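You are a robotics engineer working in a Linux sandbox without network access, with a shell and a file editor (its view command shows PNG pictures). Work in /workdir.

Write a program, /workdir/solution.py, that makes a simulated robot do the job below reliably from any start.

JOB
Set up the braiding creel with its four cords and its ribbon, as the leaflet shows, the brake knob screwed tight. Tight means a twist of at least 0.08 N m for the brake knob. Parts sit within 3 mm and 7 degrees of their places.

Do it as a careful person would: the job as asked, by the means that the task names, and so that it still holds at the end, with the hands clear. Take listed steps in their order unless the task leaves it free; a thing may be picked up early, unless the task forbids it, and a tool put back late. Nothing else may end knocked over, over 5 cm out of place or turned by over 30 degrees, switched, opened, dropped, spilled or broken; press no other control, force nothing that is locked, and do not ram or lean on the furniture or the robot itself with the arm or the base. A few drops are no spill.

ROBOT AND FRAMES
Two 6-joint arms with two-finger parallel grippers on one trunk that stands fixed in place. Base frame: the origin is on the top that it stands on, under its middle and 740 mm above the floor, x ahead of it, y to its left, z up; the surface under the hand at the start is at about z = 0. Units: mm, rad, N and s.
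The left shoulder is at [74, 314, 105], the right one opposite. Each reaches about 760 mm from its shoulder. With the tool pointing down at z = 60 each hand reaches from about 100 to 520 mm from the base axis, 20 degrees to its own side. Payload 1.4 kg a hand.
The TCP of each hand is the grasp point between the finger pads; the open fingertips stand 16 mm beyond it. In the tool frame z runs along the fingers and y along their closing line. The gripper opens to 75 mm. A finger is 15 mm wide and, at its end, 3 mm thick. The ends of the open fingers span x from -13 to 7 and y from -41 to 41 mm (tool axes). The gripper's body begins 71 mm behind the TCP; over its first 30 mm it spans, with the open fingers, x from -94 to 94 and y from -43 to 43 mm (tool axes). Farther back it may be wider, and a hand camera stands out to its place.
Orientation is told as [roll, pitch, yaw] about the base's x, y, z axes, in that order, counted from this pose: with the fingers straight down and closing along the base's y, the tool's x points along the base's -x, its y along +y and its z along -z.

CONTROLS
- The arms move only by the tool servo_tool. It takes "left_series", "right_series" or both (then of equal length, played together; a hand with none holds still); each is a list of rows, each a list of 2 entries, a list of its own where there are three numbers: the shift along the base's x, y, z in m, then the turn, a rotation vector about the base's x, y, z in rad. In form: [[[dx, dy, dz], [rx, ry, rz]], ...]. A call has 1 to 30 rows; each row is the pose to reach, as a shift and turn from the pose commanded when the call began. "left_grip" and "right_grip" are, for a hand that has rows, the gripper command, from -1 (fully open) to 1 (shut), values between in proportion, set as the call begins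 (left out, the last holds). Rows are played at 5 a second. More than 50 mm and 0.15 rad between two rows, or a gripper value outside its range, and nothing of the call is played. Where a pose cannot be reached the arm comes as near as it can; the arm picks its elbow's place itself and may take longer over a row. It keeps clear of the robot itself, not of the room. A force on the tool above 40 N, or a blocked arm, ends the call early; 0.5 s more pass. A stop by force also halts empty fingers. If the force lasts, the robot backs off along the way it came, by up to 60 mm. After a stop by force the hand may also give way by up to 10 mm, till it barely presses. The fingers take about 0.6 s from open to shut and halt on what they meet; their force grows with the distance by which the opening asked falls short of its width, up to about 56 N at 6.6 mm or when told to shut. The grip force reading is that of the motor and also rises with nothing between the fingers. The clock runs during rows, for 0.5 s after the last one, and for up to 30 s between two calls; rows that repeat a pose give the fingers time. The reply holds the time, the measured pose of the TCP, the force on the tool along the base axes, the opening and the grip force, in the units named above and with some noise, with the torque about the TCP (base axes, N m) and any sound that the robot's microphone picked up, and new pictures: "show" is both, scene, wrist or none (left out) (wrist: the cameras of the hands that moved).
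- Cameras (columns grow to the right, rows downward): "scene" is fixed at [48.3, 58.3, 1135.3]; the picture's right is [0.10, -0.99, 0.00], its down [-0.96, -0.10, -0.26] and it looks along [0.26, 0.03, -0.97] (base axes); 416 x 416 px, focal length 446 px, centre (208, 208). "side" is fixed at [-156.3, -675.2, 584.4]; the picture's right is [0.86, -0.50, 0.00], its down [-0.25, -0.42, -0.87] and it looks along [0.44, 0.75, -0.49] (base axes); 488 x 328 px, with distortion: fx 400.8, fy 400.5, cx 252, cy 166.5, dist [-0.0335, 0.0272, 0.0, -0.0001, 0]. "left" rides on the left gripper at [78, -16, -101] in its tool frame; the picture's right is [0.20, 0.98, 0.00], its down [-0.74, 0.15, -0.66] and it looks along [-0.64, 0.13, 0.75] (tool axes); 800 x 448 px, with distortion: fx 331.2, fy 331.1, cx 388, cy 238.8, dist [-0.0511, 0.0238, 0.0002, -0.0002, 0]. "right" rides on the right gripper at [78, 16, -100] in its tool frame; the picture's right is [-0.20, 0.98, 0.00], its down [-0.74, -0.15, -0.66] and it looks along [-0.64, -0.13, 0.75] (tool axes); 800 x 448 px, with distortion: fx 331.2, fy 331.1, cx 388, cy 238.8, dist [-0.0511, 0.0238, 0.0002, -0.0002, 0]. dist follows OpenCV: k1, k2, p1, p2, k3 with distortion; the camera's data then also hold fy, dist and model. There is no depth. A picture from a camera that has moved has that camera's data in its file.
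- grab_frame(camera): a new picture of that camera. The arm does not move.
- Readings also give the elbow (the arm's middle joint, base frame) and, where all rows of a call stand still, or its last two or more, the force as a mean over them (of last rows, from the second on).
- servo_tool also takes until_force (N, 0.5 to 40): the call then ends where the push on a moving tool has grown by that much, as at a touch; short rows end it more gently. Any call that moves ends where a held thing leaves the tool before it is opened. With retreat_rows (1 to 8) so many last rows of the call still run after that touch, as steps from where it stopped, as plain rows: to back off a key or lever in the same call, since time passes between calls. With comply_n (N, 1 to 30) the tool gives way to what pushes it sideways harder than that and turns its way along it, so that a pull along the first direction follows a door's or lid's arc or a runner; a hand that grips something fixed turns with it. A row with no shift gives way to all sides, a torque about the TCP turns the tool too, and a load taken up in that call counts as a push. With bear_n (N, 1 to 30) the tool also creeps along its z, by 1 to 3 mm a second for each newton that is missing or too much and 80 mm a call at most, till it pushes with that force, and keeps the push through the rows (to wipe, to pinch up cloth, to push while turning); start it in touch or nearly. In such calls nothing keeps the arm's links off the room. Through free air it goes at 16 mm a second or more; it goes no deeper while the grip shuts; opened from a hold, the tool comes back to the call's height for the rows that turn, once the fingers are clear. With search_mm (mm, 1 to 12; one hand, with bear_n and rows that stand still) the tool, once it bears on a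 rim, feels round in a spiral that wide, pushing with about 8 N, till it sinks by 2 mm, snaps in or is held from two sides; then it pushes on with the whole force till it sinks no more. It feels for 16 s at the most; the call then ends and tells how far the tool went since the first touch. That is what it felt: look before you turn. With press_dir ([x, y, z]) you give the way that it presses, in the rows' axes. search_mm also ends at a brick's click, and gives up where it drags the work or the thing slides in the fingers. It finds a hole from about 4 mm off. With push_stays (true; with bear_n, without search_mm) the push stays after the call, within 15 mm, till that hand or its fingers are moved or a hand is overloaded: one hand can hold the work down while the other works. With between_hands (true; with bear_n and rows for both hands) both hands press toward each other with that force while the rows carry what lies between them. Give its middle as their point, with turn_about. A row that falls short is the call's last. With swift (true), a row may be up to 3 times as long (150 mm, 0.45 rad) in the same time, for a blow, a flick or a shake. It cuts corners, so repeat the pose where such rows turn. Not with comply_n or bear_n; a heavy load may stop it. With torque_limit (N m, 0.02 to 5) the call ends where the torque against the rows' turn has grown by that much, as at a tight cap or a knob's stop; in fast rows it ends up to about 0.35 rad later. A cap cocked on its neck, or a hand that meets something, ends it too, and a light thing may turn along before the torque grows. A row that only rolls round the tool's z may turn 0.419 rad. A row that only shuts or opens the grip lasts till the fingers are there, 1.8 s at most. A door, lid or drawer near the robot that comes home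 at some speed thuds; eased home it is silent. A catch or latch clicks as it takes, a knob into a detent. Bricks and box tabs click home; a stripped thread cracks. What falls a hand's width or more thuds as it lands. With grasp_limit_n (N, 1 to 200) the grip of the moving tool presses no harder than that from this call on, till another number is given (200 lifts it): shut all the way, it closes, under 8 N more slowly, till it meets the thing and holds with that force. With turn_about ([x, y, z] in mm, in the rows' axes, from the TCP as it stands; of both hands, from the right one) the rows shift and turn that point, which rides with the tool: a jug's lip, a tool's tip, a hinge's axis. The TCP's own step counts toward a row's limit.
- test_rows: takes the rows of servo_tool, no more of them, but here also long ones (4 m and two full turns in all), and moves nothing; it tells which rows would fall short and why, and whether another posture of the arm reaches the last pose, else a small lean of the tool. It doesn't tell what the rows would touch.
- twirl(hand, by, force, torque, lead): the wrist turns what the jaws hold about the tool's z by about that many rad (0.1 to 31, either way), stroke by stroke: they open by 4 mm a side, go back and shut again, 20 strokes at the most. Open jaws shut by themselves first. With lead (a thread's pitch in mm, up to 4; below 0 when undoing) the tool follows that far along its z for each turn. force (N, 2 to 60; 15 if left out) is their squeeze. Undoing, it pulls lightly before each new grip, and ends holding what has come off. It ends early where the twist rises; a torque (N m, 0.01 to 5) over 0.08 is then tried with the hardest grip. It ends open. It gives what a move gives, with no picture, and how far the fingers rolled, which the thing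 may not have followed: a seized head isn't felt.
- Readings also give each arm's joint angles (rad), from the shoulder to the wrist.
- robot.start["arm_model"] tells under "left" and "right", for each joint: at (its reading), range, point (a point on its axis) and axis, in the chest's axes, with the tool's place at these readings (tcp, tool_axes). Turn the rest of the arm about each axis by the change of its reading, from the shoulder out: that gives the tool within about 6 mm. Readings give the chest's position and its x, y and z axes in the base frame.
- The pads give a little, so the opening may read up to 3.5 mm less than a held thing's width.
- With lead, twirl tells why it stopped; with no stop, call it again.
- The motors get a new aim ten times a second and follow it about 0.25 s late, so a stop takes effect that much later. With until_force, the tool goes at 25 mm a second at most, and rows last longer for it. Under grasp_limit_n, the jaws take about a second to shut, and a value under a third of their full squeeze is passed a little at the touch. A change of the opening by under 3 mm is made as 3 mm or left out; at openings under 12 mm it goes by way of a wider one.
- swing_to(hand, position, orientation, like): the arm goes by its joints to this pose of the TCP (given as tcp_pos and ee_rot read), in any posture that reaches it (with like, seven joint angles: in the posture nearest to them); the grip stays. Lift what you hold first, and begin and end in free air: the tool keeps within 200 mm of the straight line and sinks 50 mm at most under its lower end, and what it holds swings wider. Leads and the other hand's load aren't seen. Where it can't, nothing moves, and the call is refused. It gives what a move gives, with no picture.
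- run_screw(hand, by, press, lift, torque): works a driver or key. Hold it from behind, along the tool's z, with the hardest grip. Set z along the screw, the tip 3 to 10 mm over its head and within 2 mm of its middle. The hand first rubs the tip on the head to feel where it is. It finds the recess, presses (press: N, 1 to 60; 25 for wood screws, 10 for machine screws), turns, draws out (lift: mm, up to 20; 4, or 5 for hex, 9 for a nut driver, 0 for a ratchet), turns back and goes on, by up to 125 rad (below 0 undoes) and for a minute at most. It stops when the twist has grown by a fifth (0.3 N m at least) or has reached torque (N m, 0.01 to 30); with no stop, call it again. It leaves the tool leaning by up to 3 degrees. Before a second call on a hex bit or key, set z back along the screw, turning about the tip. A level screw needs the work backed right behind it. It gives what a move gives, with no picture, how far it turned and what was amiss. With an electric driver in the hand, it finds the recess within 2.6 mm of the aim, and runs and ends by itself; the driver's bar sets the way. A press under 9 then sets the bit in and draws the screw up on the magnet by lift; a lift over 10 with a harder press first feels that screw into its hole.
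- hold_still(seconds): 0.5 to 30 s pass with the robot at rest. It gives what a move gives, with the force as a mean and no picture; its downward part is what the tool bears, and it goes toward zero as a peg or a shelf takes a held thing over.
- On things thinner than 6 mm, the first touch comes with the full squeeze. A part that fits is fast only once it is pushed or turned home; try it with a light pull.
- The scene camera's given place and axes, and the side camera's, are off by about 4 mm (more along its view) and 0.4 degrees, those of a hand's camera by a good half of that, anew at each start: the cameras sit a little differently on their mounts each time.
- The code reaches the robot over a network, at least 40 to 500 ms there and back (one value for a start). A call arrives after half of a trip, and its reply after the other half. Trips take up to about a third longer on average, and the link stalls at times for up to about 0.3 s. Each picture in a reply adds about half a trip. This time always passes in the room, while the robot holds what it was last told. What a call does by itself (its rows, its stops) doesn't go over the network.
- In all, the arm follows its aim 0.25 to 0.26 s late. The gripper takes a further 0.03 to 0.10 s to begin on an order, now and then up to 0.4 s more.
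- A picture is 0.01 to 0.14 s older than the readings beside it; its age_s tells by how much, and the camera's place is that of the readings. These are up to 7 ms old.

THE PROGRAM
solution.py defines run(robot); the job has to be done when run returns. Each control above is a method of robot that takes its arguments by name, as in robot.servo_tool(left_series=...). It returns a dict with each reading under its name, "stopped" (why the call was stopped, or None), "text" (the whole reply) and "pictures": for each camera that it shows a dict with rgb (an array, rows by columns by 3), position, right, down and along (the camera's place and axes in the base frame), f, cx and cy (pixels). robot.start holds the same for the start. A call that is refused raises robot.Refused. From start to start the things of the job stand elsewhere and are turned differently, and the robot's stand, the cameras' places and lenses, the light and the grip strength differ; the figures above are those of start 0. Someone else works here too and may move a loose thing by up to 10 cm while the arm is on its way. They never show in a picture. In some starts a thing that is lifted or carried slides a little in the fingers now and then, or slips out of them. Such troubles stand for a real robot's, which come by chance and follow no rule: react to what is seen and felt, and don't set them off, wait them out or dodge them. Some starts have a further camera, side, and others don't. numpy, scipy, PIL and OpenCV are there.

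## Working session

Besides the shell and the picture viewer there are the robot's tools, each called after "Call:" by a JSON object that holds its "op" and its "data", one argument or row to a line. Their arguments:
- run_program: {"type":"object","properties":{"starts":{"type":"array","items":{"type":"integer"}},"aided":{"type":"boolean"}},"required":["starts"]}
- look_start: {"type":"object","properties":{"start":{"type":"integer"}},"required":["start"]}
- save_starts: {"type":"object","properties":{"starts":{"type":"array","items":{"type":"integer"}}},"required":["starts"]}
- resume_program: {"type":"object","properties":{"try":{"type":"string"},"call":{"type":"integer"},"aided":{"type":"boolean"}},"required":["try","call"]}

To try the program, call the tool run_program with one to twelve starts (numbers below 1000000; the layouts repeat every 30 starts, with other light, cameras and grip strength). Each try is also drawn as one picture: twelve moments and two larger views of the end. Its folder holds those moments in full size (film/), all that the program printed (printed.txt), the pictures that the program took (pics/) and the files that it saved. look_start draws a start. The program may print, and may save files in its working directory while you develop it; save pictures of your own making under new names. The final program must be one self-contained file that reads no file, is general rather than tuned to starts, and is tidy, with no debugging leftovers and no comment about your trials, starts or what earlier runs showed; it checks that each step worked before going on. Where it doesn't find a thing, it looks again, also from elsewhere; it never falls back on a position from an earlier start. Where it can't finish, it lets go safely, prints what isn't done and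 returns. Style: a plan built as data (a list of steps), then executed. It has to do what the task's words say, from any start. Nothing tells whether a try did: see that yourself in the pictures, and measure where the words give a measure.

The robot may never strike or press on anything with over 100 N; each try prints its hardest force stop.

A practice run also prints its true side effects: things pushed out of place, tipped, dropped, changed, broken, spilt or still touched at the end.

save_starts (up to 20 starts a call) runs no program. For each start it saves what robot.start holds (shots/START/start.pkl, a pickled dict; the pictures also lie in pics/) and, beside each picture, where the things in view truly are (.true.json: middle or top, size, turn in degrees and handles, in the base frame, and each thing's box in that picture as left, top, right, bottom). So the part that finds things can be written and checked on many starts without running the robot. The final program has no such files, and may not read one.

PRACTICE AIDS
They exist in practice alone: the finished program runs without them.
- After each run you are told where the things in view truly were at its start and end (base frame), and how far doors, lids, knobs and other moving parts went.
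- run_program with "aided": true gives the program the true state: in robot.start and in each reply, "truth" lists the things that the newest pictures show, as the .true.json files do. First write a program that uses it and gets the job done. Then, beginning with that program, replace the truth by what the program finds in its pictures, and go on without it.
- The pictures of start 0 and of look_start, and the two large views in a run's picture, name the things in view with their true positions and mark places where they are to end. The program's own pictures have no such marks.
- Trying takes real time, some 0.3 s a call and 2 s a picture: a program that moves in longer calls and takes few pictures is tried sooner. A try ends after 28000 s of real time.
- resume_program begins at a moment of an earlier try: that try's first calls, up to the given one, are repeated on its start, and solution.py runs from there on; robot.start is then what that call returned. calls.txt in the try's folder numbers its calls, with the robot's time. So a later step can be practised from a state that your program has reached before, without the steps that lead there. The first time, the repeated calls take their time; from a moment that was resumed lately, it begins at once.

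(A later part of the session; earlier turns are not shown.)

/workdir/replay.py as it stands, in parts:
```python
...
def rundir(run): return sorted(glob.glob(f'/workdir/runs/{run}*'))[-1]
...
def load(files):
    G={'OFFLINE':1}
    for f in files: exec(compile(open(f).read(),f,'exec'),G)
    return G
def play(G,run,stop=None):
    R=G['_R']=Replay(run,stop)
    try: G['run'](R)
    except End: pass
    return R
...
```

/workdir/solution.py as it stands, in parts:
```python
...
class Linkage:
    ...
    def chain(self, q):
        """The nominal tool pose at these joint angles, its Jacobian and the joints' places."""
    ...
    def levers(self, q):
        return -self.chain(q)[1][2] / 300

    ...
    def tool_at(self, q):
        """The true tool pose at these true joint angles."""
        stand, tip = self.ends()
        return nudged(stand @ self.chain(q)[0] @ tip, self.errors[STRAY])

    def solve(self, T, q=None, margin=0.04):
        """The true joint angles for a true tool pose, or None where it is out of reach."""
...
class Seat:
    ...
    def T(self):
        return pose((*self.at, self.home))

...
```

```bash
cd /workdir; cat src/f_bench.py src/g_plan.py src/h_work.py
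```

```text
# ---------------------------------------------------------------- what is where

class Bench:
    """The fixtures and the parts as last seen."""

    def __init__(self):
        self.fixtures, self.leaflet, self.parts = fixtures(), leaflet_room(), []

    @property
    def bodies(self):
        return self.fixtures + self.parts

    def find_stand(self, picture):
        """The pose of the robot's base frame, from a fixed camera's picture of the board."""
        view = View(picture)
        given = view.T
        view.T = pose((-350, -100, 0)) @ given
        T = match_board(view, np.linalg.inv(firmness((70, 70, 1), (0.001, 0.001, 0.1)))) @ inverse(given)
        stand = pose(T[:3, 3] * (1, 1, 0), turn(turn_of(T[:3, :3]) * Z))
        view.T = stand @ given
        fit([(view, b) for b in self.fixtures], {view: firmness((6, 6, 5), 0.007)}, self.fixtures, (4, 3, 2, 1, 0.7))
        return stand, view

    def look(self, arm):
        """Takes a picture with the hand's camera and learns from it where the hand truly is."""
        view = arm.picture()
        if arm.held:
            arm.held.T = arm.tool @ arm.grasp
        start, H = view.T, arm.sensitivity(arm.q, arm.lean, view.p)
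        expected = H @ arm.spread @ H.T + np.linalg.inv(firmness(0.25, 0.0008))
        doubt = view.focal[0] * np.sqrt(np.diag(expected) @ np.repeat([200.0 ** -2, 1], 3) / 3)
        guesses = [(view, match_board(view, expected))] if doubt > 8 else []
        blurs = np.geomspace(np.clip(1.5 * doubt, 2, 5), 0.7, 5)
        left = fit([(view, b) for b in self.fixtures], {view: np.linalg.inv(expected)}, self.bodies, blurs, guesses)
        view.dbg = (doubt, gap(view.T, start), [view.support(b, self.bodies) for b in self.fixtures])
        arm.learn(H, expected, gap(view.T, start), left[view])
        if arm.held:
            arm.held.T = view.T @ inverse(arm.mount) @ arm.grasp
        return view

    def locate(self, part, views, firm, blurs=(6, 4, 2.5, 1.5, 1, 0.7)):
        fit([(view, part) for view in views], {part: firm}, self.bodies, blurs)
        return views[-1].support(part, self.bodies)

    def room(self, points, but=None):
        """How far the points are from what is fast and from what could be knocked over."""
        fast = self.fixtures + [p for p in self.parts if p.seat and p is not but]
        loose = [p for p in self.parts if not p.seat and p is not but]
        return (min(clearance(points, fast), points[:, 2].min()),
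                min(clearance(points, loose), clearance(points, [self.leaflet]) + 10))


# ---------------------------------------------------------------- choosing grasps and ways

HOVER = 35.0        # the hand looks at a part from this far above its grasp
TILTS = np.radians([0, 8, 16, 24, 32, 42, 52, 60, 70, 90])


@dataclass
class Carry:
    """One arm takes a part and sets it at a pose; grasp is the part's pose in the tool frame."""
    arm: Arm
    grasp: np.ndarray
    source: np.ndarray
    goal: np.ndarray
    cost: float


def opening(kind):
    return min(kind.width + 16, 75)


def grasp_of(waist, tilt):
    """The pose of a part that is pinched at that height, the fingers leaning by tilt from its axis."""
    return pose(PINCH) @ inverse(pose(waist * Z, leaning(0, tilt)))


def spins(kind, T):
    """The poses that look the same as T; in the first the part's y lies level."""
    if kind is COMB:
        return [T, T @ pose(R=turn(np.pi * Z))]
    level = np.arctan2(T[2, 1], T[2, 0]) if T[2, 2] < 0.999 else 0
    return [T @ pose(R=turn((level + a) * Z)) for a in np.radians(np.arange(0, 360, 15))]


def way_up(tool):
    """The direction nearest to up in which the open fingers pass a part between them."""
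    return unit(Z - tool[2, 1] * tool[:3, 1])


def awkwardness(bench, arm, part, tool, rise):
    """What speaks against this tool pose, reached from rise above it: infinite where it can't be."""
    above = pose(rise * way_up(tool)) @ tool
    if tool[2, 2] > -0.4 or (q := arm.solve(tool)) is None or (top := arm.solve(above, q)) is None:
        return np.inf
    points = apply(tool, hand_points(opening(part.kind)))
    fast, loose = bench.room(np.vstack([points + h * way_up(tool) for h in (0, 0.4 * rise, rise)]), part)
    if fast < 0.5 or loose < 2.5:
        return np.inf
    short = np.maximum([(5 - fast) / 4, (14 - loose) / 4, (0.2 - min(arm.leeway(q), arm.leeway(top))) / 0.1], 0)
    return short @ short + 0.2 * q[5] ** 2 + (q[4] - np.pi / 2) ** 2


def best_spin(bench, arm, part, T, grasp, rise):
    """The least awkward of the poses that look the same as T, and its cost."""
    heading, best = arm.heading(T[:3, 3]), (np.inf, None)

    def roll(spun):
        closing = spun[:3, :3] @ grasp[1, :3]
        return np.arccos(np.clip(closing[:2] @ (-np.sin(heading), np.cos(heading)), -1, 1))

    for spun in sorted(spins(part.kind, T), key=roll):
        if roll(spun) > 2.3 or 0.2 * roll(spun) ** 2 > best[0]:
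            break
        cost = awkwardness(bench, arm, part, spun @ inverse(grasp), rise)
        if cost < best[0]:
            best = cost, spun
    return best


def drawn_back(bench, part, T, grasp):
    """The grasp with the fingers drawn back until their tips clear what the part lies on."""
    tips = hand_points(opening(part.kind))[:12]
    for back in np.arange(0, 4.6, 0.5):
        drawn = pose(back * Z) @ grasp
        lowest = max(spins(part.kind, T), key=lambda spun: -(spun @ inverse(drawn))[2, 2])
        if bench.room(apply(lowest @ inverse(drawn), tips), part)[0] > 1.7:
            break
    return drawn


def plan_carry(bench, arms, part, source, goal, rise, limit=np.inf):
    """The best way to take the part from source to goal in one grasp, or None."""
    best = None
    for tilt, waist, sign, arm in product(TILTS, part.kind.waists, (1, -1), arms):
        cost = 2 * tilt ** 2 + 0.5 * (sign < 0) + 0.5 * part.kind.waists.index(waist)
        if cost >= limit or (sign < 0 and tilt == 0):
            continue
        grasp = drawn_back(bench, part, source, grasp_of(waist, sign * tilt))
        taking, start = best_spin(bench, arm, part, source, grasp, HOVER)
        if cost + taking < limit:
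            setting, end = best_spin(bench, arm, part, goal, grasp, rise)
            if cost + taking + setting < limit:
                limit = cost + taking + setting
                best = Carry(arm, grasp, start, end, limit)
    return best


def plan_way(bench, arm, goal, width):
    """Joint angles from here to the goal's, the shoulder lifting the hand as far as need be."""
    points = hand_points(width)
    if arm.held:
        points = np.vstack([points, apply(arm.grasp, arm.held.shape.creases[::6, :3])])

    def room(q):
        fast, loose = bench.room(apply(arm.tool_at(q), points), arm.held)
        return min(fast + 4, loose)

    ends, best = [arm.q, goal], (-np.inf, None)
    spare = [min(room(q), 22) for q in ends]
    lowest = min(arm.tool_at(q)[2, 3] for q in ends)
    for height in lowest + np.arange(0, 200, 25):
        tops = [q - np.eye(6)[1] * max(height - arm.tool_at(q)[2, 3], 0) / abs(300 * arm.levers(q)[1]) for q in ends]
        path, least = [], np.inf
        for a, b, need in ((ends[0], tops[0], spare[0] - 1), (*tops, 20), (tops[1], goal, spare[1] - 1)):
            count = int(np.ceil(max(stride(arm.tool_at(a), arm.tool_at(b)) / 25, np.abs(a - b).max() / 0.1)))
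            leg = list(np.linspace(a, b, count + 1)[1:])
            least = min([least] + [room(q) - need for q in leg])
            path += leg
        if least >= 0:
            return path
        best = max(best, (least, path), key=lambda option: option[0])
    if best[0] < -12:
        raise Trouble(f"the {arm.side} arm has no clear way")
    return best[1]


# ---------------------------------------------------------------- handling parts

SQUEEZE, TWIST_SQUEEZE = 28, 22
THREAD_START, PITCH, STROKE, TIGHT = 110, 1.25, 1.7, 0.15


@dataclass(eq=False)
class Seat:
    """Where a part belongs; entry is the height at which its foot first meets the mating piece."""
    kind: Kind
    at: tuple
    entry: float
    home: float

    @property
    def T(self):
        return pose((*self.at, self.home))

    @property
    def rise(self):
        return self.entry - self.home + 14


class Worker:
    def __init__(self, robot):
        self.bench = Bench()
        stand, self.overview = self.bench.find_stand(robot.start["pictures"]["scene"])
        self.left, self.right = self.arms = [Arm(robot, side, stand) for side in ("left", "right")]

    def travel(self, arm, T, width=None):
        goal = arm.solve(T, margin=0.02)
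        if goal is None:
            raise Trouble(f"the {arm.side} arm cannot reach there")
        arm.follow(plan_way(self.bench, arm, goal, round(max(width or 0, arm.width))), width=width)

    def swing(self, arm, heading, posture):
        """Goes to a posture of the shoulder, elbow and wrist; the heading counts outward from straight ahead."""
        q = np.array([-heading, *posture, np.pi / 2, 0])
        q += arm.bias(q, 0) * (0, 0, 0, 1, 0, 0)
        if np.abs(q - arm.q).max() > 0.08:
            arm.follow(plan_way(self.bench, arm, q, round(arm.width)))

    def wake(self, arm):
        arm.follow([arm.q - 0.15 * np.eye(6)[1]], free=False)
        arm.settle_aim()

    def park(self, arm):
        self.swing(arm, 0.5, (-0.4, 1.8, 1.45))

    def close_in(self, arm, goal, tolerance, tries=3):
        """Corrects the tool's place until it is that near to the goal, sideways."""
        for _ in range(tries):
            miss = gap(arm.tool, goal)
            if np.linalg.norm(miss[:3] * (1, 1, 0.6)) < tolerance:
                break
            arm.go(goal)

    def take(self, part, carry):
        arm, bench = carry.arm, self.bench
        part.T = carry.source
        firm = firmness((5, 5, 0.2), (0.002, 0.002, 0.05))

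        def grasping(height=0.0):
            tool = part.T @ inverse(carry.grasp)
            return pose(height * way_up(tool)) @ tool

        self.travel(arm, grasping(HOVER), opening(part.kind))
        bench.locate(part, [bench.look(arm)], firm)
        self.close_in(arm, grasping(HOVER), 3)
        arm.go(grasping(3), step=8)
        bench.locate(part, [bench.look(arm)], firm, (3, 2, 1, 0.7))
        arm.go(grasping())
        self.close_in(arm, grasping(), 1.2)
        arm.grip(0, grasp_limit_n=SQUEEZE)
        view = bench.look(arm)
        bench.locate(part, [view], firm, (4, 2.5, 1.5, 1, 0.7))
        arm.held, arm.grasp = part, arm.mount @ inverse(view.T) @ part.T
        arm.go(pose(20 * way_up(arm.tool)) @ arm.tool, step=8, free=False)

    def holding(self, arm, T, height=0.0):
        """The tool pose that holds the part that far above T."""
        return raised(T, height) @ inverse(arm.grasp)

    def let_go(self, arm, rise=HOVER):
        part = arm.held
        part.T = arm.tool @ arm.grasp
        arm.grip(opening(part.kind))
        arm.held = None
        arm.go(pose(rise * way_up(arm.tool)) @ arm.tool, step=8, free=False)
        self.bench.locate(part, [self.bench.look(arm)], firmness((3, 3, 1), (0.01, 0.01, 0.05)))

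    def set_down(self, arm, T):
        self.travel(arm, self.holding(arm, T, 20))
        self.bench.look(arm)
        arm.go(self.holding(arm, T, -1.5), step=4, free=False)
        self.let_go(arm)

    def foot(self, arm):
        return (arm.tool @ arm.grasp)[2, 3]

    def line_up(self, arm, T, seat):
        entry = seat.entry - seat.home
        self.travel(arm, self.holding(arm, T, entry + 14))
        self.bench.look(arm)
        arm.go(self.holding(arm, T, entry + 8), step=4)
        arm.go(self.holding(arm, T, entry + 3), step=3)
        self.bench.look(arm)
        self.close_in(arm, self.holding(arm, T, entry + 3), 0.8)

    def insert(self, arm, T, seat):
        for _ in range(3):
            self.line_up(arm, T, seat)
            arm.go(self.holding(arm, T, seat.entry - seat.home - 8), step=3, free=False)
            if self.foot(arm) < seat.entry - 4.5:
                break
        else:
            raise Trouble("does not go in")
        arm.go(self.holding(arm, T, -1.5), step=4, free=False)
        arm.held.seat = seat
        self.let_go(arm)

    def sweep(self, arm, T, angles):
        """Turns the tool about the axis of the knob, which stands at T."""
        path, q = [], arm.q
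        for angle in angles:
            q = arm.solve(T @ pose(R=turn(angle * Z)) @ inverse(arm.grasp), q)
            if q is None:
                break
            path.append(q)
        if not path:
            raise Trouble("the wrist cannot turn the knob")
        arm.follow(path, free=False)
        return angles[len(path) - 1]

    def screw(self, arm, T, seat):
        knob = arm.held
        self.line_up(arm, T, seat)
        T = raised(T, THREAD_START - seat.home)
        arm.go(self.holding(arm, T, -1.5), step=2, free=False)
        arm.held, knob.seat, angle = None, seat, 0
        for _ in range(30):
            angle = self.sweep(arm, T, np.arange(angle, STROKE + 0.05, 0.1))
            arm.grip(0, grasp_limit_n=TWIST_SQUEEZE)
            for end in (0, -STROKE):
                start, angle = angle, self.sweep(arm, T, np.arange(angle, end - 0.05, -0.1))
                T = raised(T, max(PITCH * (angle - start) / (2 * np.pi), seat.home - T[2, 3]))
                if arm.reply[arm.side + "_moment"][2] > TIGHT:
                    break
            tight = arm.reply[arm.side + "_moment"][2] > TIGHT
            arm.grip(opening(KNOB))
            knob.T = T
            if tight:
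                break
            if _ % 3 == 0:
                self.bench.look(arm)
        arm.go(raised(arm.tool, HOVER), step=8, free=False)
        self.bench.locate(knob, [self.bench.look(arm)], firmness((1, 1, 3), 0.01))
```

```bash
cd /workdir; cat devtail.py xc.py dev.py; cat e7.py; cat show.py mkstate.py replay.py collect.py
```

```text
import pickle, traceback, time as _time
np.set_printoptions(precision=3, suppress=True, linewidth=200)
_LOG = open('dev.txt', 'w') if 'OFFLINE' not in globals() else None
def P(*a):
    if _LOG is None: print(*a)
    else: print(*a, file=_LOG, flush=True)
def _slim(r):
    if not isinstance(r, dict): return r
    r = dict(r)
    if 'pictures' in r: r['pictures'] = {k: {a: b for a, b in p.items() if a != 'rgb'} for k, p in r['pictures'].items()}
    return r
class Proxy:
    def __init__(s, robot):
        s.r = robot; s.start = robot.start; s.Refused = robot.Refused; s.log = [('start', {}, _slim(robot.start))]; s.truth = robot.start.get('truth')
    def __getattr__(s, name):
        def call(**kw):
            try: rep = getattr(s.r, name)(**kw)
            except s.Refused as e:
                s.log.append((name, kw, str(e))); P('REFUSED', name, e); raise
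            s.log.append((name, kw, _slim(rep)))
            if rep.get('truth'): s.truth = rep['truth']
            extra = [l for l in rep.get('text', '').split('\n') if not l.startswith(('left_', 'right_', 'chest', 'time', 'left joints', 'right joints'))]
            if name != 'grab_frame' and (extra or rep.get('stopped')): P('  #%d %s:' % (len(s.log) - 1, name), ' | '.join(extra)[:400], rep.get('stopped'))
            return rep
        return call
_run = globals().get('run')
def run(robot):
    px = Proxy(robot); t = _time.process_time()
    try: (globals().get('main') or _run)(px)
    except Exception:
        P(traceback.format_exc()); print(traceback.format_exc()[-600:])
    finally:
        P('cpu %.0f s, %d calls' % (_time.process_time() - t, len(px.log) - 1))
        if _LOG is not None: pickle.dump(px.log, open('log.pkl', 'wb'))

KINDS={'creel spindle':SPINDLE,'guide comb':COMB,'cord bobbin':BOBBIN,'ribbon bobbin':RIBBON,'brake disc':DISC,'brake knob':KNOB}
K3=np.repeat([1,1e3],3)
def truth_parts(robot,T=None):
    t=[t for t in robot.start['truth'] if t['name']=='creel base'][0]; S=inverse(pose([*t['centre'][:2],0],turn(np.radians(t['yaw'])*Z))); out=[]
    for t in T or robot.start['truth']:
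        if t['name'] in KINDS:
            k=KINDS[t['name']]; p=Part(k,S@pose(t['centre'],turn(np.radians(t['yaw'])*Z))@pose(-k.height/2*Z)); p.t=t; out.append(p)
    return out
def instrument(robot):
    n=lambda:'#%d'%(len(robot.log)-1)
    def tr(part):
        if not robot.truth: return ''
        c=[p for p in truth_parts(robot,robot.truth) if p.kind is part.kind]
        if not c: return ''
        p=min(c,key=lambda p:np.linalg.norm(p.middle-part.middle)); return 'err %s tilt %s yaw %s z %s'%((apply(part.T,part.kind.height/2*Z)-apply(p.T,p.kind.height/2*Z)).round(1),p.t['tilt'],p.t['yaw'],p.t['foot_top_z'])
    l0=Bench.look
    def look(s,arm):
        v=l0(s,arm); d=v.dbg; P(' look',arm.side[0],n(),'d%.1f'%d[0],(d[1]*K3).round(1),' '.join('%.2f/%d'%x for x in d[2] if x[1]),('held %.2f/%d '%v.support(arm.held,s.bodies)+str(arm.held.p.round(1))+tr(arm.held)) if arm.held else ''); return v
    Bench.look=look
    c0=Bench.locate
    def locate(s,part,*a,**k):
        T=part.T; r=c0(s,part,*a,**k); P('  locate',part.kind.name,'%.2f/%d'%r,(gap(part.T,T)*K3).round(1),part.p.round(1),tr(part)); return r
    Bench.locate=locate
    def state(arm,t):
        r=arm.reply; h=arm.side; P('    ',n(),t,'F',r[h+'_contact_force'],'M',r[h+'_moment'],'w',r[h+'_width'],r[h+'_finger_force'],'' if not arm.held else (arm.tool@arm.grasp)[:3,3].round(1))
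    g0=Arm.go
    def go(s,T,*a,**k):
        g0(s,T,*a,**k); state(s,'miss %s'%(gap(s.tool,T)*K3).round(1))
    Arm.go=go
    r0=Arm.grip
    def grip(s,*a,**k): r0(s,*a,**k); state(s,'grip')
    Arm.grip=grip
    return state
def begin(robot):
    global state
    state=instrument(robot); w=Worker(robot); w.bench.parts=truth_parts(robot)
    for arm in w.arms:
        w.wake(arm)
        for v in (-.2,-.75): w.swing(arm,v,(-.1,1.5,1.47)); w.bench.look(arm)
        w.park(arm)
    return w
def showc(c):
    f=lambda T:np.degrees(c.arm.solve(T@inverse(c.grasp))[5]).round()
    return '%s t%d r%d/%d c%.1f'%(c.arm.side[0],np.degrees(np.arctan2(-c.grasp[0,2],-c.grasp[2,2])).round(),f(c.source),f(c.goal),c.cost)
def carry(w,part,goal,rise,arms=None):
    t=[p for p in truth_parts(w.arms[0].robot,w.arms[0].robot.truth) if p.kind is part.kind]; t=min(t,key=lambda p:np.linalg.norm(p.p-part.p))
    if np.linalg.norm(t.p-part.p)>12: P('MOVED'); part.T=t.T
    c=plan_carry(w.bench,arms or w.arms,part,part.T,goal,rise); P('=====',part.kind.name,showc(c))
    for a in w.arms:
        if a is not c.arm: w.park(a)
    w.take(part,c); return c
import glob,pickle,json,os
for _f in sorted(glob.glob('/workdir/src/*.py')): exec(compile(open(_f).read(),_f,'exec'))
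np.set_printoptions(precision=3,suppress=True,linewidth=170)
from montage import mont
from xlib import rot_of,Kin,J
from tr import truth
def loadlog(run): return pickle.load(open(f'/workdir/runs/{run}/log.pkl','rb'))
def draw(view,bodies,others=(),k=1,box=None,rgb=None,gamma=1.0):
    im=np.clip(view.rgb if rgb is None else rgb,0,255); im=(255*(im/255)**gamma).astype(np.uint8)[...,::-1]
    x0,y0,x1,y1=[int(v) for v in box] if box is not None else (0,0,*view.size)
    x0=max(x0,0);y0=max(y0,0)
    im=cv2.resize(np.ascontiguousarray(im[y0:y1,x0:x1]),None,fx=k,fy=k,interpolation=cv2.INTER_CUBIC)
    for i,b in enumerate(bodies):
        _,uv,_=view.outline(b,others)
        for u in (uv-[x0,y0]+.5)*k-.5: cv2.circle(im,tuple((u*16).round().astype(int)),12 if k>1.5 else 6,[(0,255,0),(255,0,255),(0,255,255),(255,255,0)][i%4],-1,cv2.LINE_AA,4)
    return im
KN={k.name:k for k in list(globals().values()) if isinstance(k,Kind)}
def looks(*runs):
    out=[]
    for run in runs:
        for d in pickle.load(open(f'/workdir/v/looks_{run}.pkl','rb')):
            rgb=cv2.imread(d['file'])[...,::-1]; v=View({**d['pic'],'rgb':rgb}); v.raw=rgb; v.T=d['T']; v.d=d
            v.riders=[(hand_shape(round(d['width'])),inverse(d['mount']))]
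            v.parts=[]
            for name,T,t,held in d['parts']:
                p=Part(KN[name],T); p.t=t; p.held=held; v.parts.append(p)
            yield v

def main(robot):
    w=begin(robot); rng=np.random.default_rng(1); out=[]; seg=0
    for arm,ks in ((w.right,(RIBBON,DISC,KNOB,RIBBON,DISC)),(w.left,(BOBBIN,)*5)):
        n=0
        for k in ks:
            if n>=60: break
            w.bench.parts=truth_parts(robot,robot.truth)
            c=[p for p in w.bench.parts if p.kind is k and p.t['tilt'] in (0,180) and p.p[2]>-3 and plan_carry(w.bench,[arm],p,p.T,p.T,20)]
            if not c: continue
            part=min(c,key=lambda p:p.p[0]); seg+=1
            try:
                c=carry(w,part,part.T,20,[arm]); t0=arm.reply['time']
                while n<60:
                    q=np.array([rng.uniform(-.5,1.0),rng.uniform(-.4,1.1),rng.uniform(.4,2.0),rng.uniform(.3,1.4),np.pi/2+rng.uniform(-.6,.6),rng.uniform(-1.8,1.8)])
                    if arm is w.left: q[0]=-q[0]
                    q[0]*=arm.axes[0,2]
                    T=arm.tool_at(q); pts=apply(T,hand_points(40))
                    if T[2,2]>-.5 or not 100<T[2,3]<330 or min(w.bench.room(pts,part))<29 or pts[:,2].min()<90 or T[0,3]<-200 or T[0,3]>170: continue
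                    arm.follow(plan_way(w.bench,arm,q,40)); n+=1
                    if n%10==0: arm.picture()
                    t=min([p for p in truth_parts(robot,robot.truth) if p.kind is k],key=lambda p:np.linalg.norm(p.p-(arm.tool@arm.grasp)[:3,3]))
                    out.append((arm.side,seg,arm.read,arm.lean.copy(),t.t,arm.aim,arm.grasp,arm.stand))
                w.set_down(arm,c.source)
            except Trouble as e:
                P('TROUBLE',e,arm.reply['time']-t0); arm.held=None; arm.grip(60); arm.settle_aim(); w.park(arm); robot.grab_frame(camera='scene')
        w.park(arm)
        pickle.dump(out,open('cal.pkl','wb'))
# usage: show.py RUN n1,n2,... [k] [cols] : replays a run and draws those looks with the model's edges
import sys,io,contextlib
from replay import *
run=sys.argv[1]; want=[int(a) for a in sys.argv[2].split(',')]; k=float(sys.argv[3]) if len(sys.argv)>3 else 1; cols=int(sys.argv[4]) if len(sys.argv)>4 else 2
G=load([rundir(run)+'/solution.py']); keepraw(G); ims=[]; B=G['Bench']; l0=B.look
def look(s,arm,*a,**kw):
    v=l0(s,arm,*a,**kw)
    if v.n in want:
        w,h=v.size/k; box=None if k<=1 else (388-w/2,250-h/2,388+w/2,250+h/2)
        ims.append(draw(v,s.bodies,s.bodies,k,box,label=v.n)[::-1,::-1].copy())
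    return v
B.look=look
with contextlib.redirect_stdout(io.StringIO()): play(G,run,max(want)+1)
mont(ims,'v/a.png',cols)
# usage: mkstate.py RUN CALL  -> state.py (the Worker at that call, for resume_program)
import sys,types,pickle,io,base64,zlib,contextlib
from replay import *
run,N=sys.argv[1],int(sys.argv[2])
M=types.ModuleType('sol'); sys.modules['sol']=M; G=M.__dict__; G['OFFLINE']=1
exec(compile(open(rundir(run)+'/solution.py').read(),'solution.py','exec'),G)
W=G['Worker']; i0=W.__init__; keep=[]
def init(s,*a): keep.append(s); i0(s,*a)
W.__init__=init
with contextlib.redirect_stdout(io.StringIO()): R=play(G,run,N)
w=keep[0]
class Pk(pickle.Pickler):
    def persistent_id(s,o):
        if isinstance(o,G['Kind']): return ('kind',o.name)
        if isinstance(o,G['Proxy']): return ('robot',)
        if isinstance(o,G['View']): return ('none',)
        if isinstance(o,G['Shape']):
            for k in G.values():
                if isinstance(k,G['Kind']) and k.shape is o: return ('shape',k.name)
            return ('none',)
for a in w.arms: a.reply={k:v for k,v in a.reply.items() if k not in ('pictures','truth')}
f=io.BytesIO(); Pk(f).dump((w,R.start['truth']))
open('state.py','w').write('''
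def restore(robot):
    import pickle,io,base64,zlib
    global state
    K={k.name:k for k in globals().values() if isinstance(k,Kind)}
    class U(pickle.Unpickler):
        def find_class(s,m,n): return globals()[n] if m=='sol' else super().find_class(m,n)
        def persistent_load(s,p): return {'kind':lambda:K[p[1]],'shape':lambda:K[p[1]].shape,'robot':lambda:robot,'none':lambda:None}[p[0]]()
    w,t=U(io.BytesIO(zlib.decompress(base64.b64decode(%r)))).load()
    robot.start=dict(robot.start,truth=t)
    w.bench.fixtures,w.bench.leaflet=fixtures(),leaflet_room()
    state=instrument(robot)
    return w
'''%base64.b64encode(zlib.compress(f.getvalue())).decode())
print('state at',R.i-1,len(f.getvalue()))
import glob,pickle,cv2,numpy as np,os,sys
from montage import mont
class Refused(Exception): pass
class End(BaseException): pass
def rundir(run): return sorted(glob.glob(f'/workdir/runs/{run}*'))[-1]
class Replay:
    Refused=Refused
    def __init__(s,run,stop=None):
        s.dir=rundir(run); s.L=pickle.load(open(s.dir+'/log.pkl','rb')); s.i=0; s.stop=stop; s.files={}
        for cam in ('left','right','scene','side'):
            F=sorted(glob.glob(f'{s.dir}/pics/*_{cam}.png'),key=lambda f:int(os.path.basename(f).split('_')[0]))
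            I=[i for i,l in enumerate(s.L) if isinstance(l[2],dict) and cam in l[2].get('pictures',{})]
            if len(F)!=len(I): print('pictures',cam,len(F),len(I))
            s.files.update({(i,cam):f for i,f in zip(I,F)})
        s.start=s.get(0)
    def get(s,i):
        r=s.L[i][2]
        if isinstance(r,str): raise Refused(r)
        r=dict(r); r['pictures']={k:{**p,'rgb':cv2.imread(s.files[i,k])[...,::-1].copy()} for k,p in r.get('pictures',{}).items()}
        return r
    def __getattr__(s,name):
        def call(**kw):
            s.i+=1
            if s.i>=len(s.L) or (s.stop and s.i>s.stop): raise End()
            if s.L[s.i][0]!=name or s.L[s.i][1].get('show')!=kw.get('show'): print('DIVERGED at',s.i,s.L[s.i][0],name); raise End()
            return s.get(s.i)
        return call
def load(files):
    G={'OFFLINE':1}
    for f in files: exec(compile(open(f).read(),f,'exec'),G)
    return G
def play(G,run,stop=None):
    R=G['_R']=Replay(run,stop)
    try: G['run'](R)
    except End: pass
    return R
def draw(view,bodies,others=(),k=1,box=None,gamma=.7,label=None):
    im=np.clip(getattr(view,'raw',view.rgb),0,255); im=(255*(im/255)**gamma).astype(np.uint8)[...,::-1]
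    x0,y0,x1,y1=[int(v) for v in box] if box is not None else (0,0,*view.size)
    x0=max(x0,0);y0=max(y0,0)
    im=cv2.resize(np.ascontiguousarray(im[y0:y1,x0:x1]),None,fx=k,fy=k,interpolation=cv2.INTER_CUBIC)
    for i,b in enumerate(bodies):
        _,uv,_=view.outline(b,others)
        for u in (uv-[x0,y0]+.5)*k-.5: cv2.circle(im,tuple((u*16).round().astype(int)),12 if k>1.5 else 6,[(0,255,0),(255,0,255),(0,255,255),(255,255,0)][i%4],-1,cv2.LINE_AA,4)
    if label is not None: cv2.putText(im,str(label),(4,16),0,.5,(0,255,255),1,cv2.LINE_AA)
    return im
def keepraw(G):
    V=G['View']; i0=V.__init__
    def init(s,p): i0(s,p); s.raw=p['rgb']; s.n=G['_R'].i if '_R' in G else 0
    V.__init__=init
# collect.py RUN... : replays runs and stores each look (picture file, fitted pose, joint readings, truth) in v/looks_RUN.pkl
import sys,io,contextlib
from replay import *
for run in sys.argv[1:]:
    G=load([rundir(run)+'/solution.py']); keepraw(G); out=[]; B=G['Bench']; l0=B.look
    def look(s,arm,*a,**kw):
        v=l0(s,arm,*a,**kw); R=G['_R']; px=arm.robot
        parts=G['truth_parts'](px,px.truth)
        held=min((p for p in parts if p.kind is arm.held.kind),key=lambda p:np.linalg.norm(p.p-arm.held.p),default=None) if arm.held else None
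        out.append(dict(run=run,n=v.n,side=arm.side,file=R.files[v.n,arm.side],pic=R.L[v.n][2]['pictures'][arm.side],T=v.T,read=arm.read,lean=arm.lean.copy(),width=arm.width,mount=arm.mount,stand=arm.stand,
            parts=[(p.kind.name,p.T,p.t,p is held) for p in parts],sup=[v.support(b,s.bodies) for b in s.fixtures]))
        return v
    B.look=look
    with contextlib.redirect_stdout(io.StringIO()): play(G,run)
    pickle.dump(out,open(f'v/looks_{run}.pkl','wb')); print(run,len(out))
```

View /workdir/start0/pics/000_scene.png

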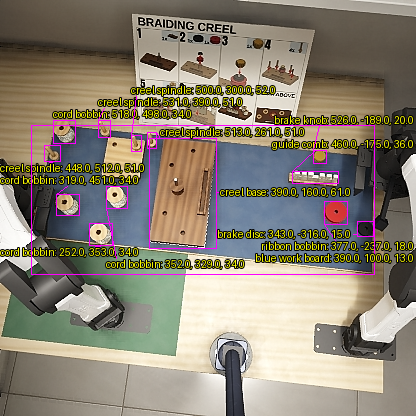

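View /workdir/start0/pics/000_side.png

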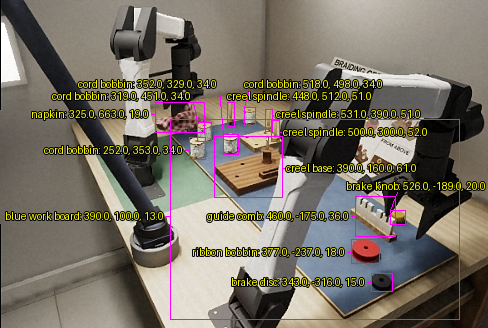

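```bash
cd /workdir; cat t22.py; cat t21.py | head -60; ls runs; cat tr.py montage.py
```

```text
from dev import *
for run,lay in (('021_start0',0),('021_start12',12)):
  D=pickle.load(open(f'runs/{run}/cal.pkl','rb')); S=pickle.load(open(f'shots/{lay}/start.pkl','rb'))
  for side in ('right','left'):
    R=[d for d in D if d[0]==side]; L=Linkage(S,side,np.eye(4))
    lag=np.array([d[5]-d[2] for d in R])*1e3; lean=np.array([d[3] for d in R]); G=[];G0=[]
    for d in R:
        T,J,piv=L.chain(d[2]); ax=J[3:].T; g=lambda p,m,first: m*np.where(np.arange(6)<=first,cross(ax,p-piv)[:,2],0)
        G.append(-(g((piv[1]+piv[2])/2,1.3,1)+g((piv[2]+piv[3])/2,1.,2)+g(piv[4],.8,3)+g(apply(T,(-40,0,-90)),.9,5))/np.array([1,900,500,100,100,100])); G0.append(L.levers(d[2]))
    G=np.array(G);G0=np.array(G0); print(run,side)
    for j in range(6):
        s='  j%d'%(j+1)
        for g in (G,G0):
            A=np.c_[np.ones(len(R)),lean[:,j],g[:,j],lean[:,j]*np.abs(g[:,j])]; w=np.ones(len(R))
            for _ in range(10): x=np.linalg.lstsq(A*w[:,None],lag[:,j]*w,rcond=1e-6)[0]; e=lag[:,j]-A@x; w=1/np.sqrt(1+(e/3)**2)
            s+='  %-28s mad %.1f g[%.1f %.1f]'%(x.round(1),np.median(np.abs(e)),g[:,j].min(),g[:,j].max())
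        print(s)
from dev import *
import sys
def analyse(run,lay,side,sets,series=False):
    D=pickle.load(open(f'runs/{run}/cal.pkl','rb')); S=pickle.load(open(f'shots/{lay}/start.pkl','rb'))
    R=[d for d in D if d[0]==side]; segs=sorted({d[1] for d in R}); L=Linkage(S,side,np.eye(4))
    R=[d for d in R if np.linalg.norm(L.chain(d[2])[0][:3,3]-d[4]['centre'])<60]
    def rows(d,off):
        q=d[2]+off; T,J,piv=L.chain(q); p=apply(T@d[6],(0,0,KN[d[4]['name']].height/2)); ax=J[3:].T; Jp=cross(ax,p-piv).T
        g=lambda p,m,first: m*np.where(np.arange(6)<=first,cross(ax,p-piv)[:,2],0)
        lev=-(g((piv[1]+piv[2])/2,1.3,1)+g((piv[2]+piv[3])/2,1.,2)+g(piv[4],.8,3)+g(apply(T,(-40,0,-90)),.9,5))/np.array([1,900,500,100,100,100])
        ln=[];axs=[]
        for a in (1,2,3): u=unit(piv[a+1]-piv[a]); ln+=[u,ax[1],cross(u,ax[1])]
        for k in range(1,6):
            u=ax[k-1] if abs(ax[k-1]@ax[k])<.5 else unit(piv[k]-piv[k-1]); axs+=[cross(u,p-piv[k]),cross(unit(cross(u,ax[k])),p-piv[k])]
        seg=np.zeros((3,3*len(segs))); s=segs.index(d[1]); seg[:,3*s:3*s+3]=T[:3,:3]
        return p-Jp@off,dict(off=(Jp,.06),flex=(Jp*lev,.02),flex0=(Jp*L.levers(q),.02),play=(Jp*d[3],.003),standp=(np.eye(3),20),standr=(cross(np.eye(3),p-piv[0]).T,.02),scale=(Jp*(q-L.zero),.01),
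            sin=(np.c_[Jp*np.sin(2*q),Jp*np.cos(2*q)],.01),len=(np.array(ln).T,2),axis=(np.array(axs).T,.004),seg=(seg,5))
    for names in sets:
        off=np.zeros(6); w=np.ones(len(R))
        for it in range(12):
            if it in(0,2,4): Q=[rows(d,off) for d in R]
            A=np.array([np.hstack([f[k][0]*f[k][1] for k in names]) for p,f in Q]); y=np.array([np.array(d[4]['centre'])-p for d,(p,f) in zip(R,Q)])
            Aw=(A*w[:,None,None]).reshape(-1,A.shape[2])/.5; x=np.linalg.solve(Aw.T@Aw+np.eye(A.shape[2]),Aw.T@(y*w[:,None]).ravel()/.5)
            E=y-A@x; w=1/np.sqrt(1+(E**2).sum(1)/2); off=x[:6]*.06
        n=0; s=''
        for k in names:
            m=Q[0][1][k][0].shape[1]; sc=Q[0][1][k][1]; s+=' %s%s'%(k,(x[n:n+m]*sc*(1e3 if sc<1 else 1)).round().astype(int)); n+=m
        print(run[4:],side,len(R),'med',np.median(np.abs(E),0).round(2),s)
    if series: print(' '.join('%d:%s'%(d[1],(e@L.chain(d[2])[0][:3,:3]).round().astype(int)) for d,e in zip(R,E)))
B=['off','play','standp','seg']
for run,lay in (('021_start0',0),('021_start12',12)):
    for side in ('right','left'): analyse(run,lay,side,[B+['flex0'],B+['flex','standr','len','scale'],B+['flex','standr']],1)
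003_start4
004_start0
005_start0
006_start0
006_start11
006_start12
007_start0
007_start11
007_start12
008_start0
009_start12
010_start12
011_start12
012_start12
013_start12
014_start0
015_start0
016_start0
017_start0
018_start0
019_start0
020_start0
020_start12
021_start0
021_start12
import json,glob
def truth(i):
    T={}
    for f in glob.glob(f'shots/{i}/pics/*.true.json'):
        for t in json.load(open(f))['things']:
            T[(t['name'],tuple(t['centre']))]=t
    return list(T.values())
import sys, cv2, numpy as np
def mont(files, out, cols=3, scale=1.0, labels=None):
    ims=[cv2.imread(f) if isinstance(f,str) else f for f in files]
    ims=[cv2.resize(i,None,fx=scale,fy=scale,interpolation=cv2.INTER_CUBIC if scale>1 else cv2.INTER_AREA) for i in ims]
    h=max(i.shape[0] for i in ims); w=max(i.shape[1] for i in ims)
    rows=(len(ims)+cols-1)//cols
    M=np.zeros((rows*h,cols*w,3),np.uint8)
    for k,i in enumerate(ims):
        r,c=divmod(k,cols); M[r*h:r*h+i.shape[0],c*w:c*w+i.shape[1]]=i
        if labels: cv2.putText(M,str(labels[k]),(c*w+4,r*h+16),cv2.FONT_HERSHEY_SIMPLEX,0.5,(0,255,255),1,cv2.LINE_AA)
    cv2.imwrite(out,M)
```

```bash
cd /workdir; python t22.py; python t21.py 2>&1 | grep -v '^[0-9]*:' | grep standr | grep -v len
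```

```text
021_start0 right
  j1  [0.  3.8 0.  0. ]            mad 1.5 g[-0.0 -0.0]  [0.  3.8 0.  0. ]            mad 1.5 g[-0.0 -0.0]
  j2  [ 4.9  8.  -8.3 11. ]        mad 2.8 g[0.3 1.5]  [ 8.6  6.6 -8.5  8.7]        mad 2.7 g[0.6 1.8]
  j3  [-41.4  12.7  30.6  -0.4]    mad 5.7 g[1.1 1.4]  [-19.2  12.7  15.4   0.3]    mad 5.7 g[0.6 1.5]
  j4  [ 5.   9.7 -7.8  3.6]        mad 3.5 g[0.0 1.7]  [  0.6  10.5 -16.2  11.5]    mad 3.4 g[-0.2 0.6]
  j5  [ -0.1  11.2 -22.1   3.4]    mad 1.8 g[-0.3 0.3]  [ -0.2  11.5 -16.2   6.8]    mad 1.8 g[-0.4 0.3]
  j6  [  1.1  12.8 -77.   62.4]    mad 2.7 g[-0.0 0.0]  [  1.1  12.8 -19.   15.5]    mad 2.7 g[-0.1 0.1]
021_start0 left
  j1  [0.  2.9 0.  0. ]            mad 2.1 g[0.0 0.0]  [0.  2.9 0.  0. ]            mad 2.1 g[0.0 0.0]
  j2  [-1.1  0.3 -4.8 20.6]        mad 2.7 g[0.3 1.6]  [ 0.  -3.2 -2.4 15.7]        mad 3.5 g[0.6 2.2]
  j3  [  0.8 -10.2  -2.8  18.6]    mad 4.9 g[1.1 1.5]  [-5.8 10.4  3.2  2.7]        mad 3.7 g[0.7 1.5]
  j4  [ 3.2  4.9 -6.5  8.4]        mad 2.0 g[0.3 1.8]  [ -1.5   8.5 -10.1  19.3]    mad 2.3 g[-0.1 0.7]
  j5  [  0.4  11.1 -22.9  11.8]    mad 2.4 g[-0.3 0.4]  [  0.9  11.1 -23.3  13.6]    mad 2.4 g[-0.4 0.4]
  j6  [  -0.2   13.4 -169.3 -175.5] mad 2.5 g[-0.0 0.0]  [ -0.2  13.4 -41.3 -42.8]    mad 2.5 g[-0.1 0.1]
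021_start12 right
  j1  [0.4 4.6 0.  0. ]            mad 2.1 g[-0.0 -0.0]  [0.4 4.6 0.  0. ]            mad 2.1 g[-0.0 -0.0]
  j2  [-2.7 -3.7 -3.5 23.7]        mad 2.7 g[0.3 1.5]  [ 2.7 -4.4 -5.2 16.1]        mad 2.7 g[0.7 1.9]
  j3  [-29.3  13.1  20.1   0.4]    mad 4.3 g[1.1 1.5]  [-15.8  18.   11.   -3.2]    mad 4.5 g[0.7 1.4]
  j4  [ 4.3  7.4 -5.9  4.5]        mad 4.1 g[0.3 1.8]  [  1.8   9.8 -15.5  10.3]    mad 3.2 g[-0.1 0.6]
  j5  [  0.9   9.4 -21.3  14.2]    mad 1.6 g[-0.3 0.3]  [  0.1  11.1 -20.9   7.8]    mad 1.9 g[-0.4 0.4]
  j6  [   0.6   12.  -136.7   97.6] mad 1.9 g[-0.0 0.0]  [  0.6  11.9 -33.4  24.7]    mad 1.8 g[-0.1 0.1]
021_start12 left
  j1  [-8.2  4.6  0.   0. ]        mad 3.2 g[-0.0 -0.0]  [-8.2  4.6  0.   0. ]        mad 3.2 g[0.0 0.0]
  j2  [  3.4  -3.5 -13.6  24.6]    mad 4.9 g[0.3 1.5]  [ 0.  -0.5 -3.9 12.5]        mad 4.9 g[0.6 2.0]
  j3  [ -9.9 -37.4  11.4  42.2]    mad 7.7 g[1.2 1.5]  [ 4.9 -5.4  0.7 20.4]        mad 7.8 g[0.7 1.5]
  j4  [ -5.3   0.2 -12.1  10.4]    mad 7.3 g[0.3 1.7]  [-23.5  18.1   9.3 -14.4]    mad 7.8 g[-0.1 0.6]
  j5  [ -8.5  11.7 -21.9 -19.9]    mad 8.2 g[-0.4 0.4]  [-6.3 12.4 21.6  9. ]        mad 6.4 g[-0.3 0.4]
  j6  [  -8.9   15.8 -349.9 -247.2] mad 2.8 g[-0.0 0.0]  [ -8.9  15.9 -85.1 -61. ]    mad 2.8 g[-0.1 0.1]
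start0 right 60 med [1.4  0.68 2.47]  off[  -3   17   14 -115   -5    6] play[-2 -3 -1 -1 -2  0] standp[-28  -2   8] seg[-2  1 11] flex[  0  10 -14  11  43   2] standr[ -9 -22   0]
start0 left 60 med [0.85 0.55 1.42]  off[15 11 50 18 43 -6] play[-2 -2  0  0 -3  0] standp[ 9 -2 -1] seg[2 1 0 1 0 4] flex[  0   8 -28  10 -12   2] standr[ -2 -21  -2]
start12 right 16 med [0.23 0.19 0.26]  off[ 0 23 -3 28 -1  4] play[-3 -1  0  0  0  0] standp[ 6 -1 -3] seg[-2  0  1  0  0  0 -1  0  2  0  0  0] flex[ 0  1 -1  2  2  0] standr[  2 -24   0]
```

```bash
cd /workdir; cat > t23.py <<'E'
import io,contextlib
from replay import *
np.set_printoptions(precision=1,suppress=True,linewidth=170)
D=[]
for run in ('016','019','020_start0','020_start12'):
    G=load([rundir(run)+'/solution.py']); A=G['Arm']; f0=A.follow
    def follow(s,path,free=True,**o):
        q0=s.q; t0=s.tool; r0=s.read; f0(s,path,free,**o)
        Q=np.array([q0]+list(path)); last=Q[0]; run_=np.zeros(6)
        for q in Q[1:]:
            step=np.where(np.abs(q-last)>.001,q-last,0); run_=np.where(run_*step<0,0,run_)+step; last=last+step
        D.append((run+s.side,free,run_,s.aim-s.read,s.levers(s.q),G['stride'](s.tool,t0),G['stride'](s.tool_at(Q[-1]),s.tool_at(Q[-2])),s.chain(s.q)[1][:3]))
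    A.follow=follow
    with contextlib.redirect_stdout(io.StringIO()): play(G,run)
pickle.dump(D,open('v/lag.pkl','wb')); print(len(D))
E
python t23.py
cat > t24.py <<'E'
import pickle,numpy as np
np.set_printoptions(precision=1,suppress=True,linewidth=170)
D=pickle.load(open('v/lag.pkl','rb'))
for name,sel in (('slow',lambda d:d[6]<9),('fast',lambda d:d[6]>=9)):
  print(name)
  for j in range(6):
    R=[d for d in D if d[1] and sel(d) and abs(d[2][j])>.004]
    p=np.array([np.sign(d[2][j]) for d in R]); g=np.array([d[4][j] for d in R]); y=np.array([d[3][j] for d in R])*1e3
    A=np.c_[np.ones(len(R)),p,g,p*abs(g)]; w=np.ones(len(R))
    for _ in range(10): x=np.linalg.solve((A*w[:,None]).T@(A*w[:,None])+np.diag([0,0,.02,.02]),(A*w[:,None]).T@(y*w)); e=y-A@x; w=1/np.sqrt(1+(e/3)**2)
    print(j+1,len(R),x,'mad %.1f p90 %.1f'%(np.median(abs(e)),np.percentile(abs(e),90)),'g',g.min().round(1),g.max().round(1))
M=np.array([[0,4,0,0],[2,-2,-5,14],[-12,13,9,0],[0,9.5,-14,13],[0,11,-20,8],[0,13,-25,0]])
for slow,fast,decay in ((0,0,1e9),(.15,.15,1e9),(.3,.3,1e9),(.5,.1,1e9),(.5,.3,1e9),(.7,.3,300),(.5,.5,500),(.9,.9,100)):
    res={};E=[];EJ=[]
    for d in D:
        r=res.setdefault(d[0],np.zeros((2,6))); r*=np.exp(-d[5]/decay); p=np.sign(d[2]); g=d[4]
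        e=d[3]*1e3-(M[:,0]+M[:,1]*p+M[:,2]*g+M[:,3]*p*abs(g))-r[(p>0).astype(int),range(6)]; ok=(abs(d[2])>.004)&d[1]
        for j in np.flatnonzero(ok): r[int(p[j]>0),j]+=(slow if d[6]<9 else fast)*np.clip(e[j],-10,10)
        if d[1] and d[6]<9: E.append(np.linalg.norm(d[7]@(e*ok)/1e3)); EJ.append(np.where(ok,abs(e),np.nan))
    print(slow,fast,decay,'mm med %.2f p90 %.2f'%(np.median(E),np.percentile(E,90)),np.nanmedian(EJ,0))
E
python t24.py
```

```text
312
slow
1 30 [1.7 4.7 0.  0. ] mad 2.3 p90 4.1 g -0.0 -0.0
2 90 [-10.4  17.    5.3   5.8] mad 3.0 p90 16.5 g 0.5 1.7
3 105 [-0.4  2.8 -0.9 13.4] mad 5.5 p90 21.8 g 0.6 1.0
4 100 [ -2.3  12.5 -13.4  -6.8] mad 6.0 p90 13.1 g -0.2 0.2
5 21 [  0.4  10.9 -12.1  13.3] mad 1.4 p90 4.3 g -0.1 0.0
6 58 [-9.1 18.5  1.9  0.3] mad 2.6 p90 16.4 g -0.0 0.0
fast
1 65 [-0.3  3.1  0.   0. ] mad 2.1 p90 6.2 g 0.0 0.0
2 67 [ 5.3  3.6 -4.9  9.3] mad 2.7 p90 7.7 g 0.5 1.7
3 68 [ 4.6  4.8 -6.6  6.7] mad 4.3 p90 15.2 g 0.7 1.5
4 62 [  0.5   7.1 -21.2  25.8] mad 3.4 p90 11.9 g -0.2 0.6
5 53 [  0.6   8.  -24.1  23.3] mad 3.1 p90 11.2 g -0.2 0.2
6 59 [  0.6  10.9 -21.6  31.9] mad 3.4 p90 22.9 g -0.1 0.1
0 0 1000000000.0 mm med 2.75 p90 5.44 [ 2.3  9.7  7.7  6.3  1.2 12.1]
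0.15 0.15 1000000000.0 mm med 1.59 p90 3.62 [2.1 4.8 5.  3.7 1.6 2.5]
0.3 0.3 1000000000.0 mm med 1.31 p90 3.47 [1.7 4.7 4.5 2.9 2.4 1.6]
0.5 0.1 1000000000.0 mm med 1.28 p90 3.90 [2.  4.8 4.3 3.6 1.5 1.7]
0.5 0.3 1000000000.0 mm med 1.33 p90 3.95 [1.6 4.7 4.3 3.6 2.1 1.9]
0.7 0.3 300 mm med 1.36 p90 3.87 [1.6 4.5 4.8 4.5 1.6 1.9]
0.5 0.5 500 mm med 1.44 p90 3.59 [1.6 5.  4.6 3.9 1.4 2. ]
0.9 0.9 100 mm med 1.35 p90 3.79 [1.7 4.3 4.4 4.4 2.2 2.2]
```

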